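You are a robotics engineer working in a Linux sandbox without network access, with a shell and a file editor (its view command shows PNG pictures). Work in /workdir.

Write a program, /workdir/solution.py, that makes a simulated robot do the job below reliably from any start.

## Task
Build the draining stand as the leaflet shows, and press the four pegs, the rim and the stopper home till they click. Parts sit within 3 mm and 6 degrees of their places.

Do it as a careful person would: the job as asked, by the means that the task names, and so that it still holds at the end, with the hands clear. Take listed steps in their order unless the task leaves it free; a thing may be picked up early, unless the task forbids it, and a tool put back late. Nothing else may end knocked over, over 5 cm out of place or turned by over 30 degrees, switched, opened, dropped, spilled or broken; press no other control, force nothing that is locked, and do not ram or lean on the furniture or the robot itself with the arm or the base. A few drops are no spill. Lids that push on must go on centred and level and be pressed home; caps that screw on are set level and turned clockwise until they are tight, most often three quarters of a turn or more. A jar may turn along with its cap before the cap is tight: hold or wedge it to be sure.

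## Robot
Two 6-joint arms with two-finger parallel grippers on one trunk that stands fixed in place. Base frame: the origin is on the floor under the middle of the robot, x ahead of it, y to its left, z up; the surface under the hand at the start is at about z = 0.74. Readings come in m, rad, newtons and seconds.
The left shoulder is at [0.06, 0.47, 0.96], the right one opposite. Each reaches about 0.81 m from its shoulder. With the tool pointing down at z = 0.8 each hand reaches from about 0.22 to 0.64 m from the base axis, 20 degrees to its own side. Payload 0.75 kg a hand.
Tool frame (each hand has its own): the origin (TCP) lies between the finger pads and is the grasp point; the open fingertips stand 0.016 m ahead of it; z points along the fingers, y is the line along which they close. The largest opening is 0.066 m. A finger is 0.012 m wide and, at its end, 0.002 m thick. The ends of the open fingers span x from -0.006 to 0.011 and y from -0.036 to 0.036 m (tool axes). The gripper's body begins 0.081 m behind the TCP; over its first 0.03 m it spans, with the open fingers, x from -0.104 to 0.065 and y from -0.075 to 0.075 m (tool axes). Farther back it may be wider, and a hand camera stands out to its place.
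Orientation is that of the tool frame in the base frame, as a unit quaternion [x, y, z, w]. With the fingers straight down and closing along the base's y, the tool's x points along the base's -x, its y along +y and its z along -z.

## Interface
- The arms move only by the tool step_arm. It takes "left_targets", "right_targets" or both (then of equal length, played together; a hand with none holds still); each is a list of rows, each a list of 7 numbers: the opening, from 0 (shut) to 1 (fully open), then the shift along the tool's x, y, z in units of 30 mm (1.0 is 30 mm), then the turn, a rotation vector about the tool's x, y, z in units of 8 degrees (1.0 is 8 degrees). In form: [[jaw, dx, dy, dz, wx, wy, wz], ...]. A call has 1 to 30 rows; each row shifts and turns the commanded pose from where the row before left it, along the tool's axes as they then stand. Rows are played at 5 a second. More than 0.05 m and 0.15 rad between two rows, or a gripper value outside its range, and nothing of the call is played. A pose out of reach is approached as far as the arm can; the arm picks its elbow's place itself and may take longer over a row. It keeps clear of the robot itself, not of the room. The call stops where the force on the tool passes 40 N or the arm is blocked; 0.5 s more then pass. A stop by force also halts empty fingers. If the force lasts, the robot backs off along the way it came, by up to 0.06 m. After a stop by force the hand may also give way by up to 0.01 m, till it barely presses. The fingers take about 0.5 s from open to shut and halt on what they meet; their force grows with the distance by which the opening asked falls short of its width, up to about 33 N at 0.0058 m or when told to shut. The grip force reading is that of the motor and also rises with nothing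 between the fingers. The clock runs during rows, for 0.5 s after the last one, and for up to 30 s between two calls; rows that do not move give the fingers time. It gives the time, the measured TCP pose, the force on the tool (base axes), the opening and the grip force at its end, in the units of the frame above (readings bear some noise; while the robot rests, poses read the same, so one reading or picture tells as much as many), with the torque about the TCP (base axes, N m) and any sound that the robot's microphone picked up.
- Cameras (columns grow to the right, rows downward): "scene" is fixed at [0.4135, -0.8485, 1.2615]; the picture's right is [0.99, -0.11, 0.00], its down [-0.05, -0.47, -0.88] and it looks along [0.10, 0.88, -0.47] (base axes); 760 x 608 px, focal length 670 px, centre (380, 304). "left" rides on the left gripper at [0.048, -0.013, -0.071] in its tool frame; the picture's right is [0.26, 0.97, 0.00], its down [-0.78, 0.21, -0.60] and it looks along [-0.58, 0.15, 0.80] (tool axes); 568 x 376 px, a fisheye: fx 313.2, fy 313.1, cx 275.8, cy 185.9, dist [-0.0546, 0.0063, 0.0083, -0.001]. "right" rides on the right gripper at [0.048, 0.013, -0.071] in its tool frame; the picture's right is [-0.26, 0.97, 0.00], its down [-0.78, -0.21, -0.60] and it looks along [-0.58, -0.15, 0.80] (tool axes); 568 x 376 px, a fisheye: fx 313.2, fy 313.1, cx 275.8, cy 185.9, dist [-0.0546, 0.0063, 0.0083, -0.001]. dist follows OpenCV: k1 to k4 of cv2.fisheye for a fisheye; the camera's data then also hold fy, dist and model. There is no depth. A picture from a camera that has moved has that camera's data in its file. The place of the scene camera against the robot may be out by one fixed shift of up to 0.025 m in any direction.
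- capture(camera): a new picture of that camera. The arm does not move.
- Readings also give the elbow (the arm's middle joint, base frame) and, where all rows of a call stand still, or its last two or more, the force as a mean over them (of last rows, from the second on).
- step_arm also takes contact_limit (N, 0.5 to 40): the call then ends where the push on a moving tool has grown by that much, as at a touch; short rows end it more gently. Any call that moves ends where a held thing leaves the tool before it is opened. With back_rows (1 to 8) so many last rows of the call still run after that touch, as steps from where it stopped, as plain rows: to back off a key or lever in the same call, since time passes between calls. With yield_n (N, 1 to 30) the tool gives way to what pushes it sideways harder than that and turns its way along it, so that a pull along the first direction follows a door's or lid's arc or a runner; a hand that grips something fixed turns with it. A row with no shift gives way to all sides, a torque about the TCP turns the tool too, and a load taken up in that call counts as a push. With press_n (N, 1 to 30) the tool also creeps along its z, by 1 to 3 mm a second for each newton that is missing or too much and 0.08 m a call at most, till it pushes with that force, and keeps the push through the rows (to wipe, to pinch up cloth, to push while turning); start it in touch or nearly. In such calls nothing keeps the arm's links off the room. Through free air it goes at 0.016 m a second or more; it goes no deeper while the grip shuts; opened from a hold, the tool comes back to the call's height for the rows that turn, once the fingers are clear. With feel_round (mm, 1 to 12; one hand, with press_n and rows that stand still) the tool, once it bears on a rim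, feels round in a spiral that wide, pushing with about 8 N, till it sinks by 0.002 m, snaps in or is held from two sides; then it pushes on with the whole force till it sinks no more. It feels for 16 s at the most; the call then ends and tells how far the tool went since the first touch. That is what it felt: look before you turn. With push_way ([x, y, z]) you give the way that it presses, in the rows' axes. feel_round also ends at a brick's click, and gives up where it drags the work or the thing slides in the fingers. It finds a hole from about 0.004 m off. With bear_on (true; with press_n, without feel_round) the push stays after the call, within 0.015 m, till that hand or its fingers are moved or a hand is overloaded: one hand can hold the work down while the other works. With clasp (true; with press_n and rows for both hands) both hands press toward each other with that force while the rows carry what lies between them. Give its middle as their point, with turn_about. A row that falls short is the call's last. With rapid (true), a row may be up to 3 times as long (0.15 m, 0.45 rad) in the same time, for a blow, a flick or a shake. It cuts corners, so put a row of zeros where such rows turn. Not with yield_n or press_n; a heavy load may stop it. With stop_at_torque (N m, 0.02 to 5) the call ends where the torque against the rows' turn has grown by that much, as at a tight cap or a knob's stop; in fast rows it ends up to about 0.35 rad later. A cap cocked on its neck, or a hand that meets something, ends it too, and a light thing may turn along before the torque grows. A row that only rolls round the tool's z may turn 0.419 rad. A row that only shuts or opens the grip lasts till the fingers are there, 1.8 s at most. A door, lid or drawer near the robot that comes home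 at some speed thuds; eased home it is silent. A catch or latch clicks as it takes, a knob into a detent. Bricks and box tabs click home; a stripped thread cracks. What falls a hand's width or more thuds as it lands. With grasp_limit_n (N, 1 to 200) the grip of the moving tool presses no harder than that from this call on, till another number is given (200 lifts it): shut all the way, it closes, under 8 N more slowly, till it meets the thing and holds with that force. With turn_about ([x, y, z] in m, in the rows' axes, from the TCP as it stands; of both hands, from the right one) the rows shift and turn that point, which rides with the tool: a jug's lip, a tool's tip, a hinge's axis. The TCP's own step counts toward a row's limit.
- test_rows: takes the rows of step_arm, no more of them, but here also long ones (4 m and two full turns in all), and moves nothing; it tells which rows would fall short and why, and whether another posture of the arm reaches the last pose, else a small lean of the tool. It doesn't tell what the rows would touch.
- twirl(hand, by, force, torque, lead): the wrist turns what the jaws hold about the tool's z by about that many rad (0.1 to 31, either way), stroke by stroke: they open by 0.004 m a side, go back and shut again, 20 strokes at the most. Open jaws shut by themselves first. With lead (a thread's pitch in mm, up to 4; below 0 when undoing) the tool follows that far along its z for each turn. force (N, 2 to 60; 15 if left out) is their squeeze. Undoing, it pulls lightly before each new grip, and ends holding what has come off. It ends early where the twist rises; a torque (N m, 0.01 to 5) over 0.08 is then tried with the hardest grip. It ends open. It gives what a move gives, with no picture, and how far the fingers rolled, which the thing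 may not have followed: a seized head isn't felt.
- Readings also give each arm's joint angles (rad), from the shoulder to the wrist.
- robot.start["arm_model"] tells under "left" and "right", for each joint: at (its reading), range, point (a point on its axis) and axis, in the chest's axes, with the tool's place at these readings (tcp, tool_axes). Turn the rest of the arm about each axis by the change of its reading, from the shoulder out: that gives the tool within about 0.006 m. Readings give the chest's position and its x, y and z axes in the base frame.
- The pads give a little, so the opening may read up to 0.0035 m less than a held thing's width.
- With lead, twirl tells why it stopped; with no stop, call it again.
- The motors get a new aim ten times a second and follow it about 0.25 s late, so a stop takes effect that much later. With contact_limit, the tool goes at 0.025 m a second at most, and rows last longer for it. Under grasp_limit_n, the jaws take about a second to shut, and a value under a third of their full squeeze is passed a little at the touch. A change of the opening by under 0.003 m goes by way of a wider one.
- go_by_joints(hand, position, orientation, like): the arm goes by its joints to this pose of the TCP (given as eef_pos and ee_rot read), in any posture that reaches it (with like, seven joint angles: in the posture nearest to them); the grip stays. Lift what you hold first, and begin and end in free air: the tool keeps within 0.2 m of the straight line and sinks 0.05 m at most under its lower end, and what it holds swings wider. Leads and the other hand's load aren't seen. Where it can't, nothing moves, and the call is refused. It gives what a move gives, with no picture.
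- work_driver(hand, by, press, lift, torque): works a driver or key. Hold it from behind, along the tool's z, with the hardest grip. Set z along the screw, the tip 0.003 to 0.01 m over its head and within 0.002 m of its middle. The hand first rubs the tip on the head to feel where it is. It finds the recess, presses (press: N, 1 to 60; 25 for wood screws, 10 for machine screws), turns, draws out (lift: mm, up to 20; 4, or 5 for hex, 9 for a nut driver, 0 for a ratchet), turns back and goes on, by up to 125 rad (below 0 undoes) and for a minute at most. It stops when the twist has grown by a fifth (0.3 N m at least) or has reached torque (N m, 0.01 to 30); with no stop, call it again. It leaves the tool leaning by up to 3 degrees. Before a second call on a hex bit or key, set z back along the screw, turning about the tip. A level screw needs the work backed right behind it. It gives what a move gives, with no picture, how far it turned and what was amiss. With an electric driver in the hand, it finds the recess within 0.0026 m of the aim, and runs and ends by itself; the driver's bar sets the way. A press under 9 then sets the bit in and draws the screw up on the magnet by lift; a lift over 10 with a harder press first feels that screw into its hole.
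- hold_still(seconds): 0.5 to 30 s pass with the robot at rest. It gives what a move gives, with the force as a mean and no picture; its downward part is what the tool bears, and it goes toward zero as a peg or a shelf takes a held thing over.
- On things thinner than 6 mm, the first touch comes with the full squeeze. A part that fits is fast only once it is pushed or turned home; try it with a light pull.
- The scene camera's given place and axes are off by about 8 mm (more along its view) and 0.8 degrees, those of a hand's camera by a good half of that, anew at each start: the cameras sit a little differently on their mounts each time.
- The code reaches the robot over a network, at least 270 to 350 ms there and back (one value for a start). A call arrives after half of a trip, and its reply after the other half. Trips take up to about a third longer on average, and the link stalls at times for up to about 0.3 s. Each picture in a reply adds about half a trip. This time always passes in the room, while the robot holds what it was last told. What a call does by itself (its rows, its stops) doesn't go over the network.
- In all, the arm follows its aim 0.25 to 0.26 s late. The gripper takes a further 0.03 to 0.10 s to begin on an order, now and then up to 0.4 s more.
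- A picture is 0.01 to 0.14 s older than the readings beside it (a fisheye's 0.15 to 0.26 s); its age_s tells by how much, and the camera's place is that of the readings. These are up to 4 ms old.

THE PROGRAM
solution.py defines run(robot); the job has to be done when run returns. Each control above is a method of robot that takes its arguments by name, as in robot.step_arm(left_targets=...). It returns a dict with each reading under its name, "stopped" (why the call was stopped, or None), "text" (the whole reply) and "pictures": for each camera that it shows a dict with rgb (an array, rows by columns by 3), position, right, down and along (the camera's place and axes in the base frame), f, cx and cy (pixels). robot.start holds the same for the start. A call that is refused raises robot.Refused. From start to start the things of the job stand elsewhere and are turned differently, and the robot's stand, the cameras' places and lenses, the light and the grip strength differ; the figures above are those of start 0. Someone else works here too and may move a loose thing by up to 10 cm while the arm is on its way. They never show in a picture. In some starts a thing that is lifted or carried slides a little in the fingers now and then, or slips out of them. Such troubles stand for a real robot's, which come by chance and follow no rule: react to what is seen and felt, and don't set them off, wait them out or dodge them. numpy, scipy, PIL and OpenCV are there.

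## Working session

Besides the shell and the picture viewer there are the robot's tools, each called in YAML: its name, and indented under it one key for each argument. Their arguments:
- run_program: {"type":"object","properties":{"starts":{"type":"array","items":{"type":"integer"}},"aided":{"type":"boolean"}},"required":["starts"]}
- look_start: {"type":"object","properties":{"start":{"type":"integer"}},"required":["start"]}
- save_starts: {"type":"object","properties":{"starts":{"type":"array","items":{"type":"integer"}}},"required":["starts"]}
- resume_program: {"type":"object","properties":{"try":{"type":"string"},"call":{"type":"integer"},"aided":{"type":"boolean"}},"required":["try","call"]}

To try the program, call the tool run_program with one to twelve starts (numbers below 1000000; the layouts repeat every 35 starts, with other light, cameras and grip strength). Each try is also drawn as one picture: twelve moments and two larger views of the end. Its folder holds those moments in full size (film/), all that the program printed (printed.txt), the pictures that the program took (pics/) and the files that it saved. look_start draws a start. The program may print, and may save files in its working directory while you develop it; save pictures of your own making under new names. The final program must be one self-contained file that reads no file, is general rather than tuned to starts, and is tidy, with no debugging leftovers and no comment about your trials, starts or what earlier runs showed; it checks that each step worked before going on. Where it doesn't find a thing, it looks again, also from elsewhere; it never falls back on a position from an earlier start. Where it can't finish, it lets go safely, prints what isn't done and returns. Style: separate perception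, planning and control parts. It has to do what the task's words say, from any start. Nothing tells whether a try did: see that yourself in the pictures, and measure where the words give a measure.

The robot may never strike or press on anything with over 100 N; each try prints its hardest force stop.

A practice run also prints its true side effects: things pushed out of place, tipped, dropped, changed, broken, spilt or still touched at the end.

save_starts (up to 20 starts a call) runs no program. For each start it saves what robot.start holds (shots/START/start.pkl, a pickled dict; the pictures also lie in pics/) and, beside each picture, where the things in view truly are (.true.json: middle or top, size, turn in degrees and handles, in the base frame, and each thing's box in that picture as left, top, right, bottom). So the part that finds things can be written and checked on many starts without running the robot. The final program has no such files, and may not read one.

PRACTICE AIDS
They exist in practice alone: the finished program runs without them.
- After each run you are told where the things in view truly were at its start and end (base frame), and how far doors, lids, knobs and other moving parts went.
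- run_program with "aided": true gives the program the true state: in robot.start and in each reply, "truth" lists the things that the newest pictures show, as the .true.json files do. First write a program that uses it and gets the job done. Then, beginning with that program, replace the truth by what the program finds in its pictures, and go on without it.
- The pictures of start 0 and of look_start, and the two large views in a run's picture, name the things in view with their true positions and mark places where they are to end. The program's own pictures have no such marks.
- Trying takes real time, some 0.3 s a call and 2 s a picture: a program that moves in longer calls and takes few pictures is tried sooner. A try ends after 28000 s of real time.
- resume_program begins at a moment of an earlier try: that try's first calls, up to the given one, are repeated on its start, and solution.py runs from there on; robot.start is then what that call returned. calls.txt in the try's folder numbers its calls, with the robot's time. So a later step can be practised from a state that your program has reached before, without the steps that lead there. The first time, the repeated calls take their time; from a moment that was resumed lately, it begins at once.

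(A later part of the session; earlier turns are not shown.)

```bash
cd /workdir; cat src/l_job.py
```

```text
from k_control import *  # DEV
# ======================================================================================
# Control, part 2: both hands and their cameras together.
# ======================================================================================

# Where the camera looks from and to in the survey, for the left hand; the right one mirrors it.
SURVEY = [((0.36, 0.17, 1.10), (0.54, 0.04)), ((0.43, 0.25, 1.05), (0.53, 0.06)), ((0.26, 0.13, 1.06), (0.40, 0.03)),
          ((0.27, 0.31, 1.06), (0.42, 0.28)), ((0.46, 0.34, 1.07), (0.66, 0.30)), ((0.47, 0.49, 1.05), (0.60, 0.44)),
          ((0.26, 0.47, 1.06), (0.42, 0.49)), ((0.37, 0.52, 1.05), (0.38, 0.41))]
AROUND = np.array([(0, 0, 0), (1, 0, 0), (-1, 0, 0), (0, 1, 0), (0, -1, 0)])


class Crew:
    """Both hands: keeps them out of each other's way and looks through their cameras."""

    def __init__(self, robot):
        self.scene, self.ear = Scene(robot.start), Ear()
        self.hands = {arm: Hand(robot, self.scene, arm, self.ear) for arm in self.scene.arms}
        self.random = np.random.default_rng(0)

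    def park(self, arm):
        self.hands[arm].travel(arm.solve(pose((0.27, 0.46 * arm.side, 1.02), DOWNWARD)))

    def go(self, arm, goal, gap=None, then=()):
        """Takes an arm to a posture; the other one makes way if it is near that or the postures to come."""
        scene, other, postures = self.scene, self.scene.other(arm), np.array([goal, *then])
        if np.isnan(postures).any():
            raise Setback(f"the {arm.name} arm cannot reach")
        if Room(scene, arm, OPENING).gaps(postures)[:, 2].min() < 18 * MM or route(Room(scene, arm), goal) is None:
            self.park(other)
        self.hands[arm].travel(goal, gap)

    def look(self, arms, *suspects):
        """Takes a picture with each of some arms and learns from them; tells which of the suspects were seen."""
        views = [self.hands[arm].snap() for arm in arms]
        self.scene.observe(views, *suspects)
        return [thing for thing in suspects if self.scene.shows(views, thing)]

    def watch(self, arm, points, own=(), then=(), afresh=False):
        """Brings an idle arm's camera to where it sees some points, clear of the other arm's postures to come."""
        scene, worker = self.scene, self.scene.other(arm)
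        beside = [worker.camera()[:3, 3]] + [arm.camera()[:3, 3]] * afresh
        keep_off = [body for joints in then for body in arm_body(worker, joints)]
        now = 0 if afresh else view_worth(scene, arm, arm.joints, points, own, beside)
        for _ in range(3 if now < 0.6 else 0):
            goal, worth = vantage(scene, arm, points, own, beside, keep_off, self.random)
            hook('say', f'   watch {now:.2f} -> {worth:.2f}')  # DEV
            if worth < 1.35 * now + 0.02:
                return
            if route(Room(scene, arm), goal) is not None:
                return self.hands[arm].travel(goal, OPENING)

    def confirm(self, arms, thing, *others):
        """Looks at a thing that may have moved, if need be from elsewhere too; tells whether it was seen."""
        if thing in self.look(arms, *others, thing):
            return True
        for arm in sorted(self.scene.free_arms(), key=lambda each: each is arms[0]):
            self.watch(arm, carry(thing.pose, thing.shape.skin[::len(thing.shape.skin) // 20]), [thing], afresh=True)
            if thing in self.look([arm], *others, thing):
                return True
        return False

    def survey(self, wander=0.0):
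        """Views of the whole table, from points that stray from the usual ones by up to some distance."""
        scene, views = self.scene, []
        for arm in scene.free_arms():
            self.park(scene.other(arm))
            for eye, target in SURVEY:
                mirror, stray = np.array([1, arm.side, 1]), self.random.uniform(-wander, wander, 3) * (1, 1, 0)
                stray[1] = -abs(stray[1]) if eye[1] > 0.4 else stray[1]
                goal = looking(arm, (eye + stray) * mirror, np.r_[target, MAT_TOP] * mirror)
                if within_limits(arm, goal):
                    self.hands[arm].travel(goal, OPENING)
                    views.append(self.hands[arm].snap())
        return views

    def scan(self, middle, earlier):
        """Views of the table round a point, from other sides than some earlier views."""
        scene, views = self.scene, []
        points = np.r_[middle[:2], MAT_TOP + 25 * MM] + np.vstack([AROUND * 0.04, AROUND[1:] * 0.1])
        for arm in sorted(scene.free_arms(), key=lambda each: norm(each.chain.shoulder - middle)):
            for _ in range(3):
                beside = [view.picture.pose[:3, 3] for view in earlier + views]
                goal, worth = vantage(scene, arm, points, (), beside, (), self.random, 0.2)
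                if worth > 0 and route(Room(scene, arm), goal) is not None:
                    self.hands[arm].travel(goal, OPENING)
                    views.append(self.hands[arm].snap())
                    scene.enter(views[-1])
        return views

    def seek(self, thing, hints=()):
        """Finds a thing again: near where it last was, or else anywhere on the table. What lies near that place may have been knocked."""
        scene, views, middle = self.scene, [], thing.middle
        near = [other for other in scene.known(thing, scene.mat) if not (other.rests_on or other.holder)
                and other.shape.distance(carry(inverse(other.pose), middle[None]))[0] < 0.13]
        with scene.search():
            for wander, least in ((None, 0.6), (None, 0.55), (0.0, 0.5), (0.04, 0.42)):
                for view in self.scan(middle, views) if wander is None else self.survey(wander):
                    scene.observe([view], *near * (not views))
                    views.append(view)
                if views and (find_carrier(scene, thing, views) if thing.kind in CARRIERS
                              else find_fallen(scene, thing, views, least, [thing.pose, thing.taken_from, *hints])):
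                    for view in views:
                        scene.observe([view])
                    return
        raise DeadEnd(f"the {thing.kind.name} cannot be found")

    def miss(self, thing):
        """Follows up a thing that is not seen at its place: what carries it has moved, or else it is lost."""
        carrier, before = thing if thing.kind in CARRIERS else thing.rests_on, thing.middle
        if carrier:
            self.seek(carrier)
        if thing is not carrier and norm(thing.middle - before) < 5 * MM:
            thing.lose()


# ======================================================================================
# Control, part 3: handling the parts.
# ======================================================================================

PUSHES = (3, 7, 11, 15)     # N, one after the other until a part clicks


class Handler:
    """Picks things up, puts them down or into their seats, and slides the base."""

    def __init__(self, crew):
        self.crew, self.scene, self.hands, self.ear = crew, crew.scene, crew.hands, crew.ear

    def grip(self, thing, grasp):
        """Closes a hand on a thing, after a look at whether it is still there."""
        arm, hand, name = grasp.arm, self.hands[grasp.arm], thing.kind.name
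        hook('say', f' grip {name} {arm.name} cost {grasp.cost:.1f} {grasp.hold.point} lean {angle_between((thing.pose @ grasp.tool)[:3, 2], -EZ) / DEG:.0f} gap {grasp.gap * 1e3:.0f}')  # DEV
        planned = thing.pose @ grasp.tool
        over = arm.solve(shifted(planned, HOVER * EZ))
        self.crew.go(arm, over, None if np.isnan(over).any() else hand.widest(over, grasp.gap), [arm.solve(planned)])
        if not self.crew.confirm([arm], thing, *filter(None, [thing.rests_on])):
            self.crew.miss(thing)
            raise Setback(f"the {name} is not where it was")
        tool = thing.pose @ grasp.tool
        if norm(difference(tool, planned) * np.repeat([1, 0.05], 3)) > 8 * MM or norm(arm.joints - over) > 0.1:
            if not (thing.rests_on or thing.kind in CARRIERS) and norm(tool[:3, 3] - planned[:3, 3]) > 8 * MM:
                thing.lose()
            raise Setback(f"the {name} lies otherwise than it seemed")
        hand.glide(shifted(tool, 11 * MM * EZ), 10 * MM, gap=grasp.gap)
        if hand.settle(tool, 1.4 * MM, PINCH)[2] > (max(grasp.hold.depth, 2) + 2) * MM:
            self.scene.failed_grips.append(tool)
            raise Setback(f"the fingers do not get down beside the {name}")
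        if grasp.hold.shallow:
            hand.glide(shifted(tool, -3 * MM * EZ), 2 * MM, push=0)
        hand.shut()
        self.ear.clicked = False
        hook('say', f'   gripped {arm.gap * 1e3:.1f} of {grasp.hold.width}')  # DEV
        if not max(grasp.width - 3.3 * MM, 1.5 * MM) < arm.gap < grasp.width + 2.5 * MM:
            self.scene.failed_grips.append(tool)
            if arm.gap < 0.5 * grasp.width and thing.kind not in CARRIERS:
                thing.lose()
            raise Setback(f"the grip on the {name} is {arm.gap / MM:.0f} mm wide")

    def take(self, thing, grasp):
        self.grip(thing, grasp)
        thing.attach(grasp.arm)
        thing.unknown.value = thing.unknown.value @ grasp.hold.yielding()
        pinch = carry(thing.unknown.value, np.array(grasp.hold.point) * MM)
        if abs(pinch[1]) < 5 * MM:
            thing.unknown.value = shifted(thing.unknown.value, -pinch[1] * EY)
        self.scene.shake([thing], thing.play(scatter(0.8 * MM, 1.5 * DEG), carry(grasp.arm.tool(), PINCH)))

    def lift(self, thing):
        self.hands[thing.holder].rise(35 * MM)
        seen = self.crew.look([thing.holder], thing)
        hook('held', self, thing, seen)  # DEV

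    def let_go(self, arm, gap=None):
        thing, hand = self.scene.held(arm), self.hands[arm]
        if thing:
            thing.detach()
        hand.open(gap or release_gap(arm.gap + 1 * MM))

    def set_down(self, thing, places):
        """Puts a held thing on the table, at the first of some places that will do; if it cannot rest so, it topples."""
        scene, arm, hand = self.scene, thing.holder, self.hands[thing.holder]
        place, drop = choose_landing(scene, thing, places)
        if place is None:
            raise Setback(f"the {thing.kind.name} cannot be put down as it is held")
        hook('say', f'   set down at {carry(place, thing.shape.middle) * 1e3} drop {drop * 1e3:.0f} unrest {unrest(thing.kind, place) / DEG:.0f}')  # DEV

        def tool(height):
            return shifted(place, (height * MM + drop) * EZ) @ inverse(thing.unknown.value)

        self.crew.go(arm, arm.solve(tool(35)), then=[arm.solve(tool(0))])
        scene.shake([thing], thing.sliding(1 * MM, 2 * DEG))
        self.crew.look([arm], thing)
        hand.glide(tool(7))
        hand.glide(tool(0), 4 * MM, push=1)
        self.let_go(arm)
        if unrest(thing.kind, place) > 10 * DEG:
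            thing.lose()
            hand.glide(arm.tool() @ pose(-30 * MM * EZ), 6 * MM)
            return hand.rise(HOVER)
        landed = shifted(place, (thing.middle - carry(place, thing.shape.middle)) * (1, 1, 0))
        doubt = thing.play(lying_flat(2 * MM, 3 * DEG, 0.3 * MM, 0.3 * DEG), place=landed) + thing.spin(landed, 3 * DEG)
        thing.expect(landed, doubt, scene.mat)
        hand.rise(HOVER)
        if not self.crew.confirm([arm], thing):
            thing.lose()

    def discard(self, thing, keep_out=()):
        """Puts a held thing on some free spot: in a pose in which it rests, else as it hangs, and failing that right below."""
        yaws = about_z(np.arange(0, 360, 45) * DEG)
        spots = [itertools.islice(free_spots(self.scene, thing, yaws @ way, keep_out, [thing.holder]), 0, 600, 3)
                 for way in (*thing.kind.rests, thing.pose[:3, :3])]
        place = choose_landing(self.scene, thing, itertools.chain(*spots))[0]
        if place is None:
            self.abandon(thing)
        else:
            self.set_down(thing, [place])

    def abandon(self, thing):
        """Lowers a held thing straight onto whatever lies below, and lets go."""
        arm, hand = thing.holder, self.hands[thing.holder]
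        postures = straight_line(arm, arm.tool(), shifted(arm.tool(), (TABLE_TOP - thing.middle[2]) * EZ), 4 * MM)
        free = within_limits(arm, postures) & (Room(self.scene, arm).clearance(np.nan_to_num(postures)) > 0)
        if free[0]:
            hand.follow(postures[np.cumprod(free) > 0])
        self.let_go(arm)
        thing.lose()
        hand.rise(HOVER)

    def put_aside(self, thing, grasp, place):
        hook('say', f' aside {thing.kind.name} to {place[:3, 3] * 1e3} yaw {yaw_of(place) / DEG:.0f}')  # DEV
        self.take(thing, grasp)
        self.lift(thing)
        self.set_down(thing, [place])

    def haul(self, shift):
        """Slides the base by one of its walls."""
        scene, base = self.scene, self.scene.base
        grasp = haul_grasp(scene, shift)
        if grasp is None:
            raise Setback("no hand can slide the base")
        arm, hand = grasp.arm, self.hands[grasp.arm]
        self.grip(base, grasp)
        start = arm.tool()
        try:
            hand.glide(shifted(start, 0.1 * shift + 2.5 * MM * EZ), 5 * MM)
            hand.glide(shifted(start, shift + 1.5 * MM * EZ), 8 * MM)
        finally:
            scene.shake(scene.stand(), lying_flat(4 * MM, 3 * DEG, 0, 0), pose((arm.tool()[:3, 3] - start[:3, 3]) * (1, 1, 0)))
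        self.let_go(arm)
        hand.rise(2 * HOVER)
        if not self.crew.confirm([arm], base):
            self.crew.seek(base)
        hook('say', f'   hauled {base.pose[:3, 3] * 1e3} {yaw_of(base.pose) / DEG:.1f}')  # DEV

    def bring_over(self, step, afresh):
        """Holds a part over its seat and measures both with both cameras."""
        scene, part, kind, arm = self.scene, step.part, step.part.kind, step.part.holder
        idle = scene.other(arm)
        for elsewhere in (afresh, True):
            place = choose_placing(scene, part, step.release_place)
            if place is None:
                raise Setback(f"the {kind.name} cannot be put in as it is held")
            over, *then = [arm.solve(step.tool(place, height)) for height in (kind.entry + 15, kind.drop, kind.drop + 35)]
            self.crew.go(arm, over, then=then)
            mouths = feet_of(kind, step.place) + (kind.entry + 3) * MM * EZ
            ring = np.vstack([np.zeros(3), 9 * AROUND[1:] + 6 * EZ, 6 * AROUND[1:] + 25 * EZ]) * MM
            self.crew.watch(idle, (mouths[:, None] + ring).reshape(-1, 3), [part], then, elsewhere)
            scene.shake([part], part.sliding(1 * MM, 2 * DEG))
            seen = self.crew.look([arm, idle], scene.base, part)
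            hook('report', self, step, f'over {[t.kind.name for t in seen]}')  # DEV
            if scene.base not in seen and not self.crew.confirm([idle], scene.base):
                self.crew.seek(scene.base)
            elif part not in seen and not self.crew.confirm([arm], part):
< truncated lines 275-301 >
...)  # DEV
            if self.ear.clicked or step.height < (-4 if step.presses else 1.5) * MM:
                break
        step.presses += 1

    def is_in(self, step):
        """Whether a part that was pushed into its seat can be let go; if in doubt, it is looked at."""
        part, arm = step.part, step.part.holder
        if self.ear.clicked or (not part.kind.clicks and step.engaged and step.height < (3.5 + part.kind.drop) * MM):
            return True
        self.hands[arm].relax()
        self.scene.shake([part], part.sliding(2 * MM, 3 * DEG))
        self.crew.look([arm, self.scene.other(arm)], self.scene.base, part)
        hook('report', self, step, 'doubted')  # DEV
        return self.ear.clicked or step.engaged

    def withdraw(self, step):
        """Draws a held part out of its seat, unless it clicks as the load comes off."""
        hand = self.hands[step.part.holder]
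        hand.glide(shifted(hand.arm.tool(), 2.5 * MM * EZ))
        if not self.ear.clicked:
            self.lift(step.part)

    def leave(self, step):
        """Lets go of a part in its seat, and sees whether it is home."""
        scene, part, kind, arm = self.scene, step.part, step.part.kind, step.part.holder
        place = step.nearest_place()
        self.let_go(arm, arm.gap + 5 * MM if kind.drop else None)
        part.expect(place, part.play(lying_flat(1 * MM, 1 * DEG, 3 * MM, 1.5 * DEG), place=place) + part.spin(place, 3 * DEG), scene.base)
        step.clicked |= self.ear.clicked
        self.hands[arm].rise(HOVER)
        step.clicked |= self.ear.clicked
        seen = self.crew.confirm([arm, scene.other(arm)], part, scene.base)
        hook('report', self, step, f'left {seen} {step.clicked} rel {(inverse(scene.base.pose) @ part.pose)[:3, 3] * 1e3}')  # DEV
        if not (step.clicked or seen and step.engaged):
            part.lose()
            raise Setback(f"the {kind.name} is not seen in its seat")
        if not (step.clicked or step.home and step.fast):
            raise Setback(f"the {kind.name} is not home")
        part.rests_on = scene.base

    def recover(self):
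        """Opens fingers that hold nothing, and takes the hands up from whatever they are near."""
        for arm, hand in self.hands.items():
            if not self.scene.held(arm) and hand.jaw == 0:
                self.let_go(arm, hand.width + 8 * MM)
                hand.rise(HOVER)
            if Room(self.scene, arm).clearance(arm.joints[None])[0] < 8 * MM:
                hand.rise(30 * MM)


# ======================================================================================
# The job.
# ======================================================================================


class Builder:
    """Works through the leaflet, and tries a step again when it does not work."""

    def __init__(self, robot):
        self.crew = Crew(robot)
        self.scene, self.handler, self.stretches = self.crew.scene, Handler(self.crew), []
        self.base_suits = ([], np.zeros(3))     # the steps for which the base's place was last looked into, and that place

    def steps(self):
        return [step for stretch in self.stretches for step in stretch]

    def take_stock(self, attempt):
        if self.stretches: return  # DEV
        scene = self.scene
        views = self.crew.survey(0.02 * attempt)
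        agreement = calibrate(scene, views)
        hook('say', f'stock {agreement:.2f} cast {scene.left.cast} {scene.right.cast}')  # DEV
        if agreement < (0.62 if attempt < 2 else 0.5):
            raise Setback("the mat and the base are not made out")
        for thing in scene.loose_parts:
            find_loose(scene, thing, views, 0.4)
        for view in views:
            scene.observe([view])
        scene.searching, self.stretches = False, leaflet(scene)

    def seat_of(self, part):
        return next(step.place for step in self.steps() if step.part is part)

    def find_all(self):
        for thing in self.scene.things:
            if not thing.found:
                self.crew.seek(thing, [self.seat_of(thing)])

    def remove(self, thing, keep_out=()):
        """Puts a thing on a free spot outside some obstacles, by whatever grasp there is."""
        _, grasp, place = plan_staging(self.scene, thing, self.seat_of(thing), keep_out)
        if grasp:
            self.handler.put_aside(thing, grasp, place)
        elif grasp := any_grasp(self.scene, thing):
            self.handler.take(thing, grasp)
            self.handler.lift(thing)
            self.handler.discard(thing, keep_out)
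        else:
            raise DeadEnd(f"no hand can get at the {thing.kind.name}")
        self.find_all()

    def make_room(self, thing, keep_out=()):
        """Removes the neighbours that keep the hands from a thing; tells whether there were any."""
        neighbours = crowding(self.scene, thing)
        for other in neighbours:
            self.remove(other, [(ELBOW_ROOM, pose(thing.middle)), *keep_out])
        return bool(neighbours)

    def slide_base(self, shift):
        """Clears the base's way and slides it."""
        scene = self.scene
        hook('say', f'base shift {shift * 1e3}')  # DEV
        if norm(shift) == 0:
            return
        for arm in filter(scene.held, scene.arms):
            self.crew.park(arm)
        for thing in in_the_way(scene, shift):
            self.make_room(thing, lanes(scene, shift))
            self.remove(thing, lanes(scene, shift))
        for leg in legs_of(shift):
            self.handler.haul(leg)

    def dig_out(self, thing):
        """Puts a thing on another spot; if the stand hinders the hands, the base is slid away first."""
        if best_grasp(self.scene, thing, (), beat=4) is None:
            self.slide_base(shift_away_from(self.scene, thing))
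        self.remove(thing, [(thing.shape, thing.pose)])

    def bring_base(self, stretch, attempt):
        """Slides the base to where the hands can best do the rest of a stretch."""
        for thing in filter(None, map(self.scene.held, self.scene.arms)) if attempt else ():
            self.handler.discard(thing)
        self.find_all()
        self.slide_base(choose_shift(self.scene, [step for step in stretch if not step.done]))

    def suit_base(self, steps):
        """Looks into the base's place for some steps; tells whether it was moved."""
        before = self.scene.base.middle
        self.persist(self.bring_base, steps, attempts=5)
        self.base_suits = (steps, self.scene.base.middle)
        return norm(self.scene.base.middle - before) > 12 * MM

    def prepare(self, step):
        """The base's place is looked into at the start of a stretch, and whenever the base has moved."""
        if step not in self.base_suits[0] or norm(self.scene.base.middle - self.base_suits[1]) > 12 * MM:
            self.suit_base(next(stretch for stretch in self.stretches if step in stretch))

    def choose_part(self, step):
        """Gives a step the one of the like parts that is best to take; returns that grasp, or None."""
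        scene, best, chosen = self.scene, None, step
        rivals = [other for other in self.steps()
                  if other is not step and other.part.kind is step.part.kind and other.part.found and not other.done]
        if not rivals or step.engaged or entangled(scene, step.part) or gone_astray(scene, step, rivals[-1]):
            rivals = []
        for other in [step] + rivals:
            if best is None or best.cost > 1.2:
                grasp = best_grasp(scene, other.part, step.release_place[None], beat=best.cost - 0.4 if best else np.inf)
                best, chosen = (grasp, other) if grasp else (best, chosen)
        step.part, chosen.part = chosen.part, step.part
        return best

    def fetch(self, step):
        """Takes a step's part with a grip that suits its seat, by way of a better spot if need be."""
        grasp = self.choose_part(step)
        if grasp is None and not step.engaged and self.make_room(step.part):
            grasp = self.choose_part(step)
        scene, part = self.scene, step.part
        if not step.engaged and (grasp is None or grasp.cost > 2.5):
            cost, first, spot = plan_staging(scene, part, step.release_place, straight_on=True)
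            hook('say', f' direct {grasp and grasp.cost} staged {cost}')  # DEV
            if first and (grasp is None or cost < grasp.cost):
                self.handler.put_aside(part, first, spot)
                self.find_all()
                grasp = best_grasp(scene, part, step.release_place[None])
            elif grasp is None:
                if entangled(scene, part) or not self.suit_base([step]):
                    self.dig_out(part)
                grasp = best_grasp(scene, part, step.release_place[None])
        if grasp is None:
            raise Setback(f"no hand can take the {part.kind.name} to its seat")
        self.handler.take(part, grasp)

    def insert(self, step, attempt):
        """Takes a held part over its seat, into it and home."""
        scene, handler = self.scene, self.handler
        try:
            if not step.engaged:
                handler.bring_over(step, afresh=attempt % 3 == 2)
                handler.enter(step, spread=min(attempt, 3) * 0.6 * MM)
            if not step.part.kind.drop:
                handler.press(step)
        except Setback:
            if not (step.part.holder and (self.crew.ear.clicked or step.engaged)):
                raise
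        finally:
            scene.shake(scene.stand(), lying_flat(0.7 * MM, 0.3 * DEG, 0, 0))
            for carrier in step.carriers:
                scene.shake([carrier.part], lying_flat(0.25 * MM, 0.1 * DEG, 0, 0))
        if not handler.is_in(step):
            raise Setback(f"the {step.part.kind.name} has not gone into its seat")

    def turn_sleeve(self, rim_step):
        """The sleeve's ends look alike, but the rim clicks into one alone: takes the rim off and opens the sleeve's step again."""
        if rim_step.engaged and not rim_step.part.holder:
            self.remove(rim_step.part)
        self.scene.sleeve.turn_over()
        self.scene.sleeve.rests_on, rim_step.presses = None, 0
        hook('say', 'TURN SLEEVE')  # DEV

    def mount(self, step, attempt):
        """Does a step, or goes on with it from wherever its part is."""
        scene, handler = self.scene, self.handler
        for other in filter(None, map(scene.held, scene.arms)):
            if other is not step.part:
                handler.discard(other)
        self.find_all()
        if step.part is scene.rim and scene.sleeve.toppled and step.presses >= 2 and not step.clicked:
            return self.turn_sleeve(step)
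        if step.home and step.fast and not step.part.holder:
            step.part.rests_on = scene.base
            return
        if not step.engaged:
            self.prepare(step)
            if step.part.holder and choose_placing(scene, step.part, step.release_place) is None:
                handler.discard(step.part)
        if not step.part.holder:
            self.fetch(step)
            if not step.engaged:
                handler.lift(step.part)
            elif step.presses % 2 == 0 and step.presses and not step.home:
                handler.withdraw(step)
        if not self.crew.ear.clicked:
            self.insert(step, attempt)
        handler.leave(step)

    def inspect(self, attempt):
        """Looks over the stand from several sides; a part that neither shows at home nor carries parts that do is no longer done."""
        scene, crew, seen = self.scene, self.crew, set()
        doubted = [step for step in self.steps() if not step.clicked and step.part is not scene.grid]
        for _ in range(3):
            for arm in scene.arms:
                crew.watch(arm, np.array([step.part.middle for step in doubted]), [step.part for step in doubted], afresh=True)
            views = [crew.hands[arm].snap() for arm in scene.arms]
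            scene.observe(views, scene.base)
            seen |= {step for step in self.steps() if any(shows_home(scene, view, step) for view in views)}
            doubted = [step for step in doubted if step not in seen
                       and np.mean([other in seen for other in self.steps() if step in other.carriers] or 0) < 0.5]
            hook('say', f'   inspect {len(seen)} seen, doubted {[step.part.kind.name for step in doubted]}')  # DEV
            if not doubted:
                return
        for step in doubted:
            if not crew.confirm(scene.arms, step.part):
                step.part.lose()
            elif not step.home:
                step.part.rests_on = None

    def persist(self, action, *arguments, attempts):
        """Tries an action until it works or runs into a second dead end; tells whether it worked."""
        dead_ends = 0
        for attempt in range(attempts):
            try:
                if attempt:
                    self.handler.recover()
                action(*arguments, attempt)
                return True
            except (Setback, ValueError) as setback:
                print(f"Setback: {setback}.")
                hook('say', f'SETBACK {setback}' + ('' if isinstance(setback, Setback) else __import__('traceback').format_exc()))  # DEV
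                dead_ends += isinstance(setback, DeadEnd)
                if dead_ends == 2:
                    break
        return False

    def build(self):
        """Does the first open step until there is none; tells whether that worked."""
        for _ in range(len(self.steps()) + 8):
            step = next((step for step in self.steps() if not step.done), None)
            if step: hook('checkpoint', self, step.part)  # DEV
            if step is None or not self.persist(self.mount, step, attempts=12):
                return step is None
        return False

    def finish(self, attempt):
        """Puts down whatever is still held and takes both hands clear."""
        self.handler.recover()
        for thing in filter(None, map(self.scene.held, self.scene.arms)):
            self.handler.discard(thing)
        for arm in self.scene.arms:
            self.crew.park(arm)

    def work(self):
        try:
            if self.persist(self.take_stock, attempts=3) and self.build() and self.persist(self.inspect, attempts=2):
                self.build()
        finally:
            self.persist(self.finish, attempts=3)
            self.report()

    def report(self):
        left = [step.part.kind.name for step in self.steps() if not step.done]
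        silent = [step.part.kind.name for step in self.steps() if step.done and step.part.kind.clicks and not step.clicked]
        if silent:
            print("Pressed home, but not heard to click:", ", ".join(silent))
        if left or not self.stretches:
            print("Not done:", ", ".join(left) or "the whole stand")
        elif not silent:
            print("The stand is built.")


def run(robot):
    Builder(robot).work()
```

```bash
cd /workdir; sed -n 1,135p runs/026_start274/say.txt | cut -c1-200; ls runs/026_start274 | head -40; cat dev/cp.py; cat dev/jobs.py
```

```text
34 stock 0.85 cast [ 0.02 -0.01] [-0.02  0.04]
34    found peg bar 0.81 [375.29  14.52 761.95] T0
34    found rail 0.94 [611.93 452.29 748.92] T0
34    found rail 0.93 [375.88 335.74 761.09] T0
34    found sleeve 0.85 [ 492.8  -321.51  793.93] T0
34    found rim 0.88 [ 338.7  -347.07  759.55] T0
34    found grid 0.79 [ 510.81 -400.35  749.9 ] T18
34    found stopper 0.83 [ 363.98 -117.17  762.1 ] T0
34 == checkpoint grid real 304 cpu 40
34 base shift [-114.44 -130.      0.  ]
34  aside peg bar to [446.28 262.14 752.  ] yaw 90
34  grip peg bar left cost 0.1 (0, 0, np.float64(11.0)) lean 10 gap 45
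38    settle [-1.39  1.22  0.64]
39    settle [-0.75 -0.4  -0.4 ]
40    gripped 27.0 of 28.0
42    held 0.81 gap 27.0
42    set down at [446.28 262.14 762.  ] drop 0 unrest 0
43 SETBACK the peg bar slipped out of the fingers
57    found peg bar 0.81 [398.75  61.19 762.03] T0
57 base shift [-114.39 -130.      0.  ]
57  aside peg bar to [446.3  262.35 752.  ] yaw 90
57  grip peg bar left cost 0.1 (0, 0, np.float64(11.0)) lean 0 gap 45
63    settle [-0.44 -1.23  0.12]
64    gripped 27.5 of 28.0
66    held 0.88 gap 27.5
66    set down at [446.3  262.35 762.  ] drop 0 unrest 0
73  aside stopper to [345.44 163.3  752.  ] yaw 0
73  grip stopper left cost 0.6 (0, 0, 12) lean 30 gap 41
77    settle [ 1.42 -0.77  0.74]
78    settle [-0.69  0.56  0.44]
79    gripped 22.8 of 24
81    held 1.00 gap 22.8
81    set down at [345.44 163.3  762.  ] drop 0 unrest 0
81 INJECT drop of stopper at row 14/21
83 SETBACK the stopper slipped out of the fingers
96    found stopper 0.95 [366.05 108.29 761.96] T0
96 base shift [-0.  0.  0.]
96  direct None staged 0.8797704930045567
96  aside grid to [369.29 -11.8  752.  ] yaw 0
96  grip grid right cost 0.4 (0, 0, 4.8) lean 9 gap 66
101    settle [ 0.48 -0.15 -1.02]
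102    gripped 47.3 of 49
104    held 0.71 gap 47.3
104    set down at [369.29 -11.8  755.65] drop 4 unrest 0
105 INJECT drop of grid at row 17/26
107 SETBACK the grid slipped out of the fingers
123    found grid 0.83 [ 450.39 -114.05  768.22] T38
123  grip grid right cost 1.5 (0, 0, 7.3) lean 10 gap 66
127    settle [-0.36  0.19 -1.64]
128    gripped 46.9 of 49
130    held 0.59 gap 46.9
133    watch 0.00 -> 0.86
136    over ['base', 'grid']: miss 2.16 h 27.2 tilt 0.9 l0.85 r0.64 F [-0.8 -0.1 -0.5] gap 46.9
137    settle [ 1.06 -1.07  1.24]
138    settle [-0.25 -0.65 -0.11]
138    aligned: miss 0.70 h 16.9 tilt 0.4  F [ 1.5  2.1 -0.1] gap 46.9
139    pecked: miss 0.14 h 10.0 tilt 0.4  F [1.5 2.2 1.3] gap 46.9
141    settle [-1.17 -0.73  0.49]
142    settle [-0.92 -1.84 -1.23]
143    settle [-1.03 -1.6  -0.98]
143    aligned: miss 2.50 h 16.0 tilt 0.2  F [-1.9 -4.   0.9] gap 46.9
144    pecked: miss 1.28 h 12.6 tilt 0.3  F [ -8. -16.   6.] gap 46.9
146    settle [0.92 1.52 2.79]
147    settle [0.15 1.21 2.1 ]
148    settle [1.12 1.09 2.61]
148    aligned: miss 2.15 h 19.6 tilt 0.3  F [ 1.5  4.8 -0.4] gap 46.9
149    pecked: miss 1.38 h 12.6 tilt 0.4  F [0.  0.3 3.8] gap 46.9
150 SETBACK the grid does not enter its seat
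152    watch 0.00 -> 0.51
155    over ['base', 'grid']: miss 2.92 h 25.9 tilt 0.9 l0.84 r0.65 F [3.2 5.7 0.2] gap 46.9
156    settle [-1.3   0.61 -0.81]
157    settle [-0.88  0.16 -1.25]
158    settle [0.51 0.76 1.12]
158    aligned: miss 0.92 h 18.1 tilt 0.5  F [ 4.6 11.9 -4.2] gap 46.9
159    pecked: miss 0.63 h 8.5 tilt 0.1  F [-4.3 -5.6  2.5] gap 46.9
163    left True False rel [103.71  44.49   7.  ]: miss 0.36 h 0.2 tilt 0.4 l0.77 r0.79 
163 == checkpoint sleeve real 953 cpu 93
163  grip sleeve right cost 1.3 (0, 0, 72) lean 45 gap 66
167    settle [-1.74  0.53 -1.22]
168    settle [-1.01  1.02 -0.17]
169    settle [-0.86 -0.5  -0.74]
170    gripped 55.6 of 57
172    held 0.74 gap 55.6
172 INJECT drop of sleeve at row 1/26
174 SETBACK the sleeve slipped out of the fingers
188    found sleeve 0.83 [ 490.63 -308.52  793.22] T0
188  grip sleeve right cost 1.3 (0, 0, 72) lean 45 gap 66
192    settle [-0.62  0.59 -0.44]
193    gripped 55.9 of 57
195    held 0.83 gap 55.2
199    watch 0.00 -> 0.78
202    over ['base', 'sleeve']: miss 1.93 h 28.8 tilt 1.1 l0.29 r0.64 F [-5.5 -8.2 -1. ] gap 55.2
203    settle [-1.01  0.53 -1.36]
204    settle [-1.32 -1.19 -1.67]
205    settle [1.81 1.31 0.46]
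205    aligned: miss 2.24 h 17.5 tilt 0.2  F [-2.3 -6.4 -0.9] gap 55.2
206    pecked: miss 2.04 h 8.7 tilt 0.2  F [2.5 6.9 0.7] gap 55.2
207    press 3: miss 0.38 h -1.6 tilt 0.2  F [-3.6 -7.6  9.1] gap 55.2
211    left True False rel [103.61  45.31   6.12]: miss 0.59 h -0.7 tilt 0.5 l0.80 r0.63 
211 == checkpoint rim real 1193 cpu 114
211  grip rim right cost 1.2 (0, 0, 12) lean 45 gap 66
215    settle [-0.56  1.03 -0.41]
216    gripped 56.6 of 57.6
218    held 0.86 gap 56.6
218 INJECT drop of rim at row 8/26
220 SETBACK the rim slipped out of the fingers
234    found rim 0.86 [ 422.66 -162.26  759.2 ] T0
234  grip rim right cost 1.2 (0, 0, 12) lean 45 gap 66
239    settle [0.06 0.25 0.58]
240    gripped 56.6 of 57.6
242    held 0.79 gap 56.6
243    watch 0.00 -> 0.93
246    over ['base', 'rim']: miss 1.96 h 23.1 tilt 0.2 l0.82 r0.77 F [-3.8 -7.5 -2.1] gap 56.6
247    settle [ 0.03 -0.44 -0.38]
247    aligned: miss 0.44 h 10.1 tilt 0.2  F [3.8 5.5 0.1] gap 56.6
248    pecked: miss 0.71 h 3.5 tilt 0.2  F [-2.3 -5.1  0.8] gap 56.6
249    heard snap
249    press 3: miss 0.85 h 1.6 tilt 0.2  F [ 1.5  2.1 13.7] gap 56.6
253    left True True rel [104.09  44.65  85.75]: miss 0.31 h 1.5 tilt 0.3 l0.87 r0.91 
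253 == checkpoint stopper real 1384 cpu 129
253  direct None staged inf
253 base shift [-0.  0.  0.]
253  aside stopper to [395.38 138.81 752.  ] yaw 0
253  grip stopper left cost 0.0 (0, 0, 12) lean 0 gap 41
259    settle [-0.47  0.14  0.36]
260    gripped 22.8 of 24
262    held 0.99 gap 22.8
262    set down at [395.38 138.81 762.  ] drop 0 unrest 0
269 SETBACK no hand can take the stopper to its seat
269  direct None staged inf
269 base shift [-0.  0.  0.]
269  aside stopper to [345.22 114.09 752.  ] yaw 0
269  grip stopper left cost 0.0 (0, 0, 12) lean 0 gap 41
273    settle [-0.35 -0.89  0.4 ]
274    gripped 22.9 of 24
calls.txt
cp0034.pkl
cp0163.pkl
cp0211.pkl
cp0253.pkl
cp0383.pkl
cp0385.pkl
cp0434.pkl
cp0458.pkl
cp0505.pkl
cp0558.pkl
cp0606.pkl
film
film.png
log.pkl
obs.pkl
ov
pics
printed.txt
say.txt
solution.py
trail.txt
from live import *
def load_cp(run,n=None):
    d=glob.glob(f'/workdir/runs/{run}*')[0]; f=sorted(glob.glob(d+'/cp*.pkl'))[-1] if n is None else f'{d}/cp{n:04d}.pkl'
    return load_state(f,None)
from live import *
def drops(B,p=0.6,kinds=None,which=(0,1,2),most=9):
    inject(B,p,kinds)
    if not B.stretches: B.persist(B.take_stock,attempts=2)
    try:
        skip=set()
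        for _ in range(26):
            step=next((st for k in which for st in B.stretches[k] if not st.done and st not in skip and all(c.done for c in st.carriers)),None)
            if step is None: break
            hook('checkpoint',B,step.part)
            if not B.persist(B.mount,step,attempts=most):
                hook('checkpoint',B,step.part); hook('say','GIVEN UP'); print('GIVEN UP',step.part.kind.name); skip.add(step)
                B.persist(B.finish,attempts=2)
                B.scene.things=[t for t in B.scene.things if t.found]
    finally: B.persist(B.finish,attempts=2)
def late(B): drops(B,0.8,None,(1,2))
def early(B): drops(B,0.7,[HOOP],(0,))
def mixed(B): (early if int(abs(B.scene.left.joints[0])*1e4)%3==0 else late)(B)
def tell(B,words=('sleeve',)):
    R=B.crew.hands[B.scene.left].robot
    for t in R.capture(camera='scene').get('truth') or []:
        if any(w in t['name'] for w in words): print({k:v for k,v in t.items() if k!='box'})
def rimtest(B):
    tell(B); B.scene.sleeve.turn_over(); B.scene.sleeve.toppled=True; B.stretches[1].pop(); drops(B,0,[],(1,)); tell(B)
```

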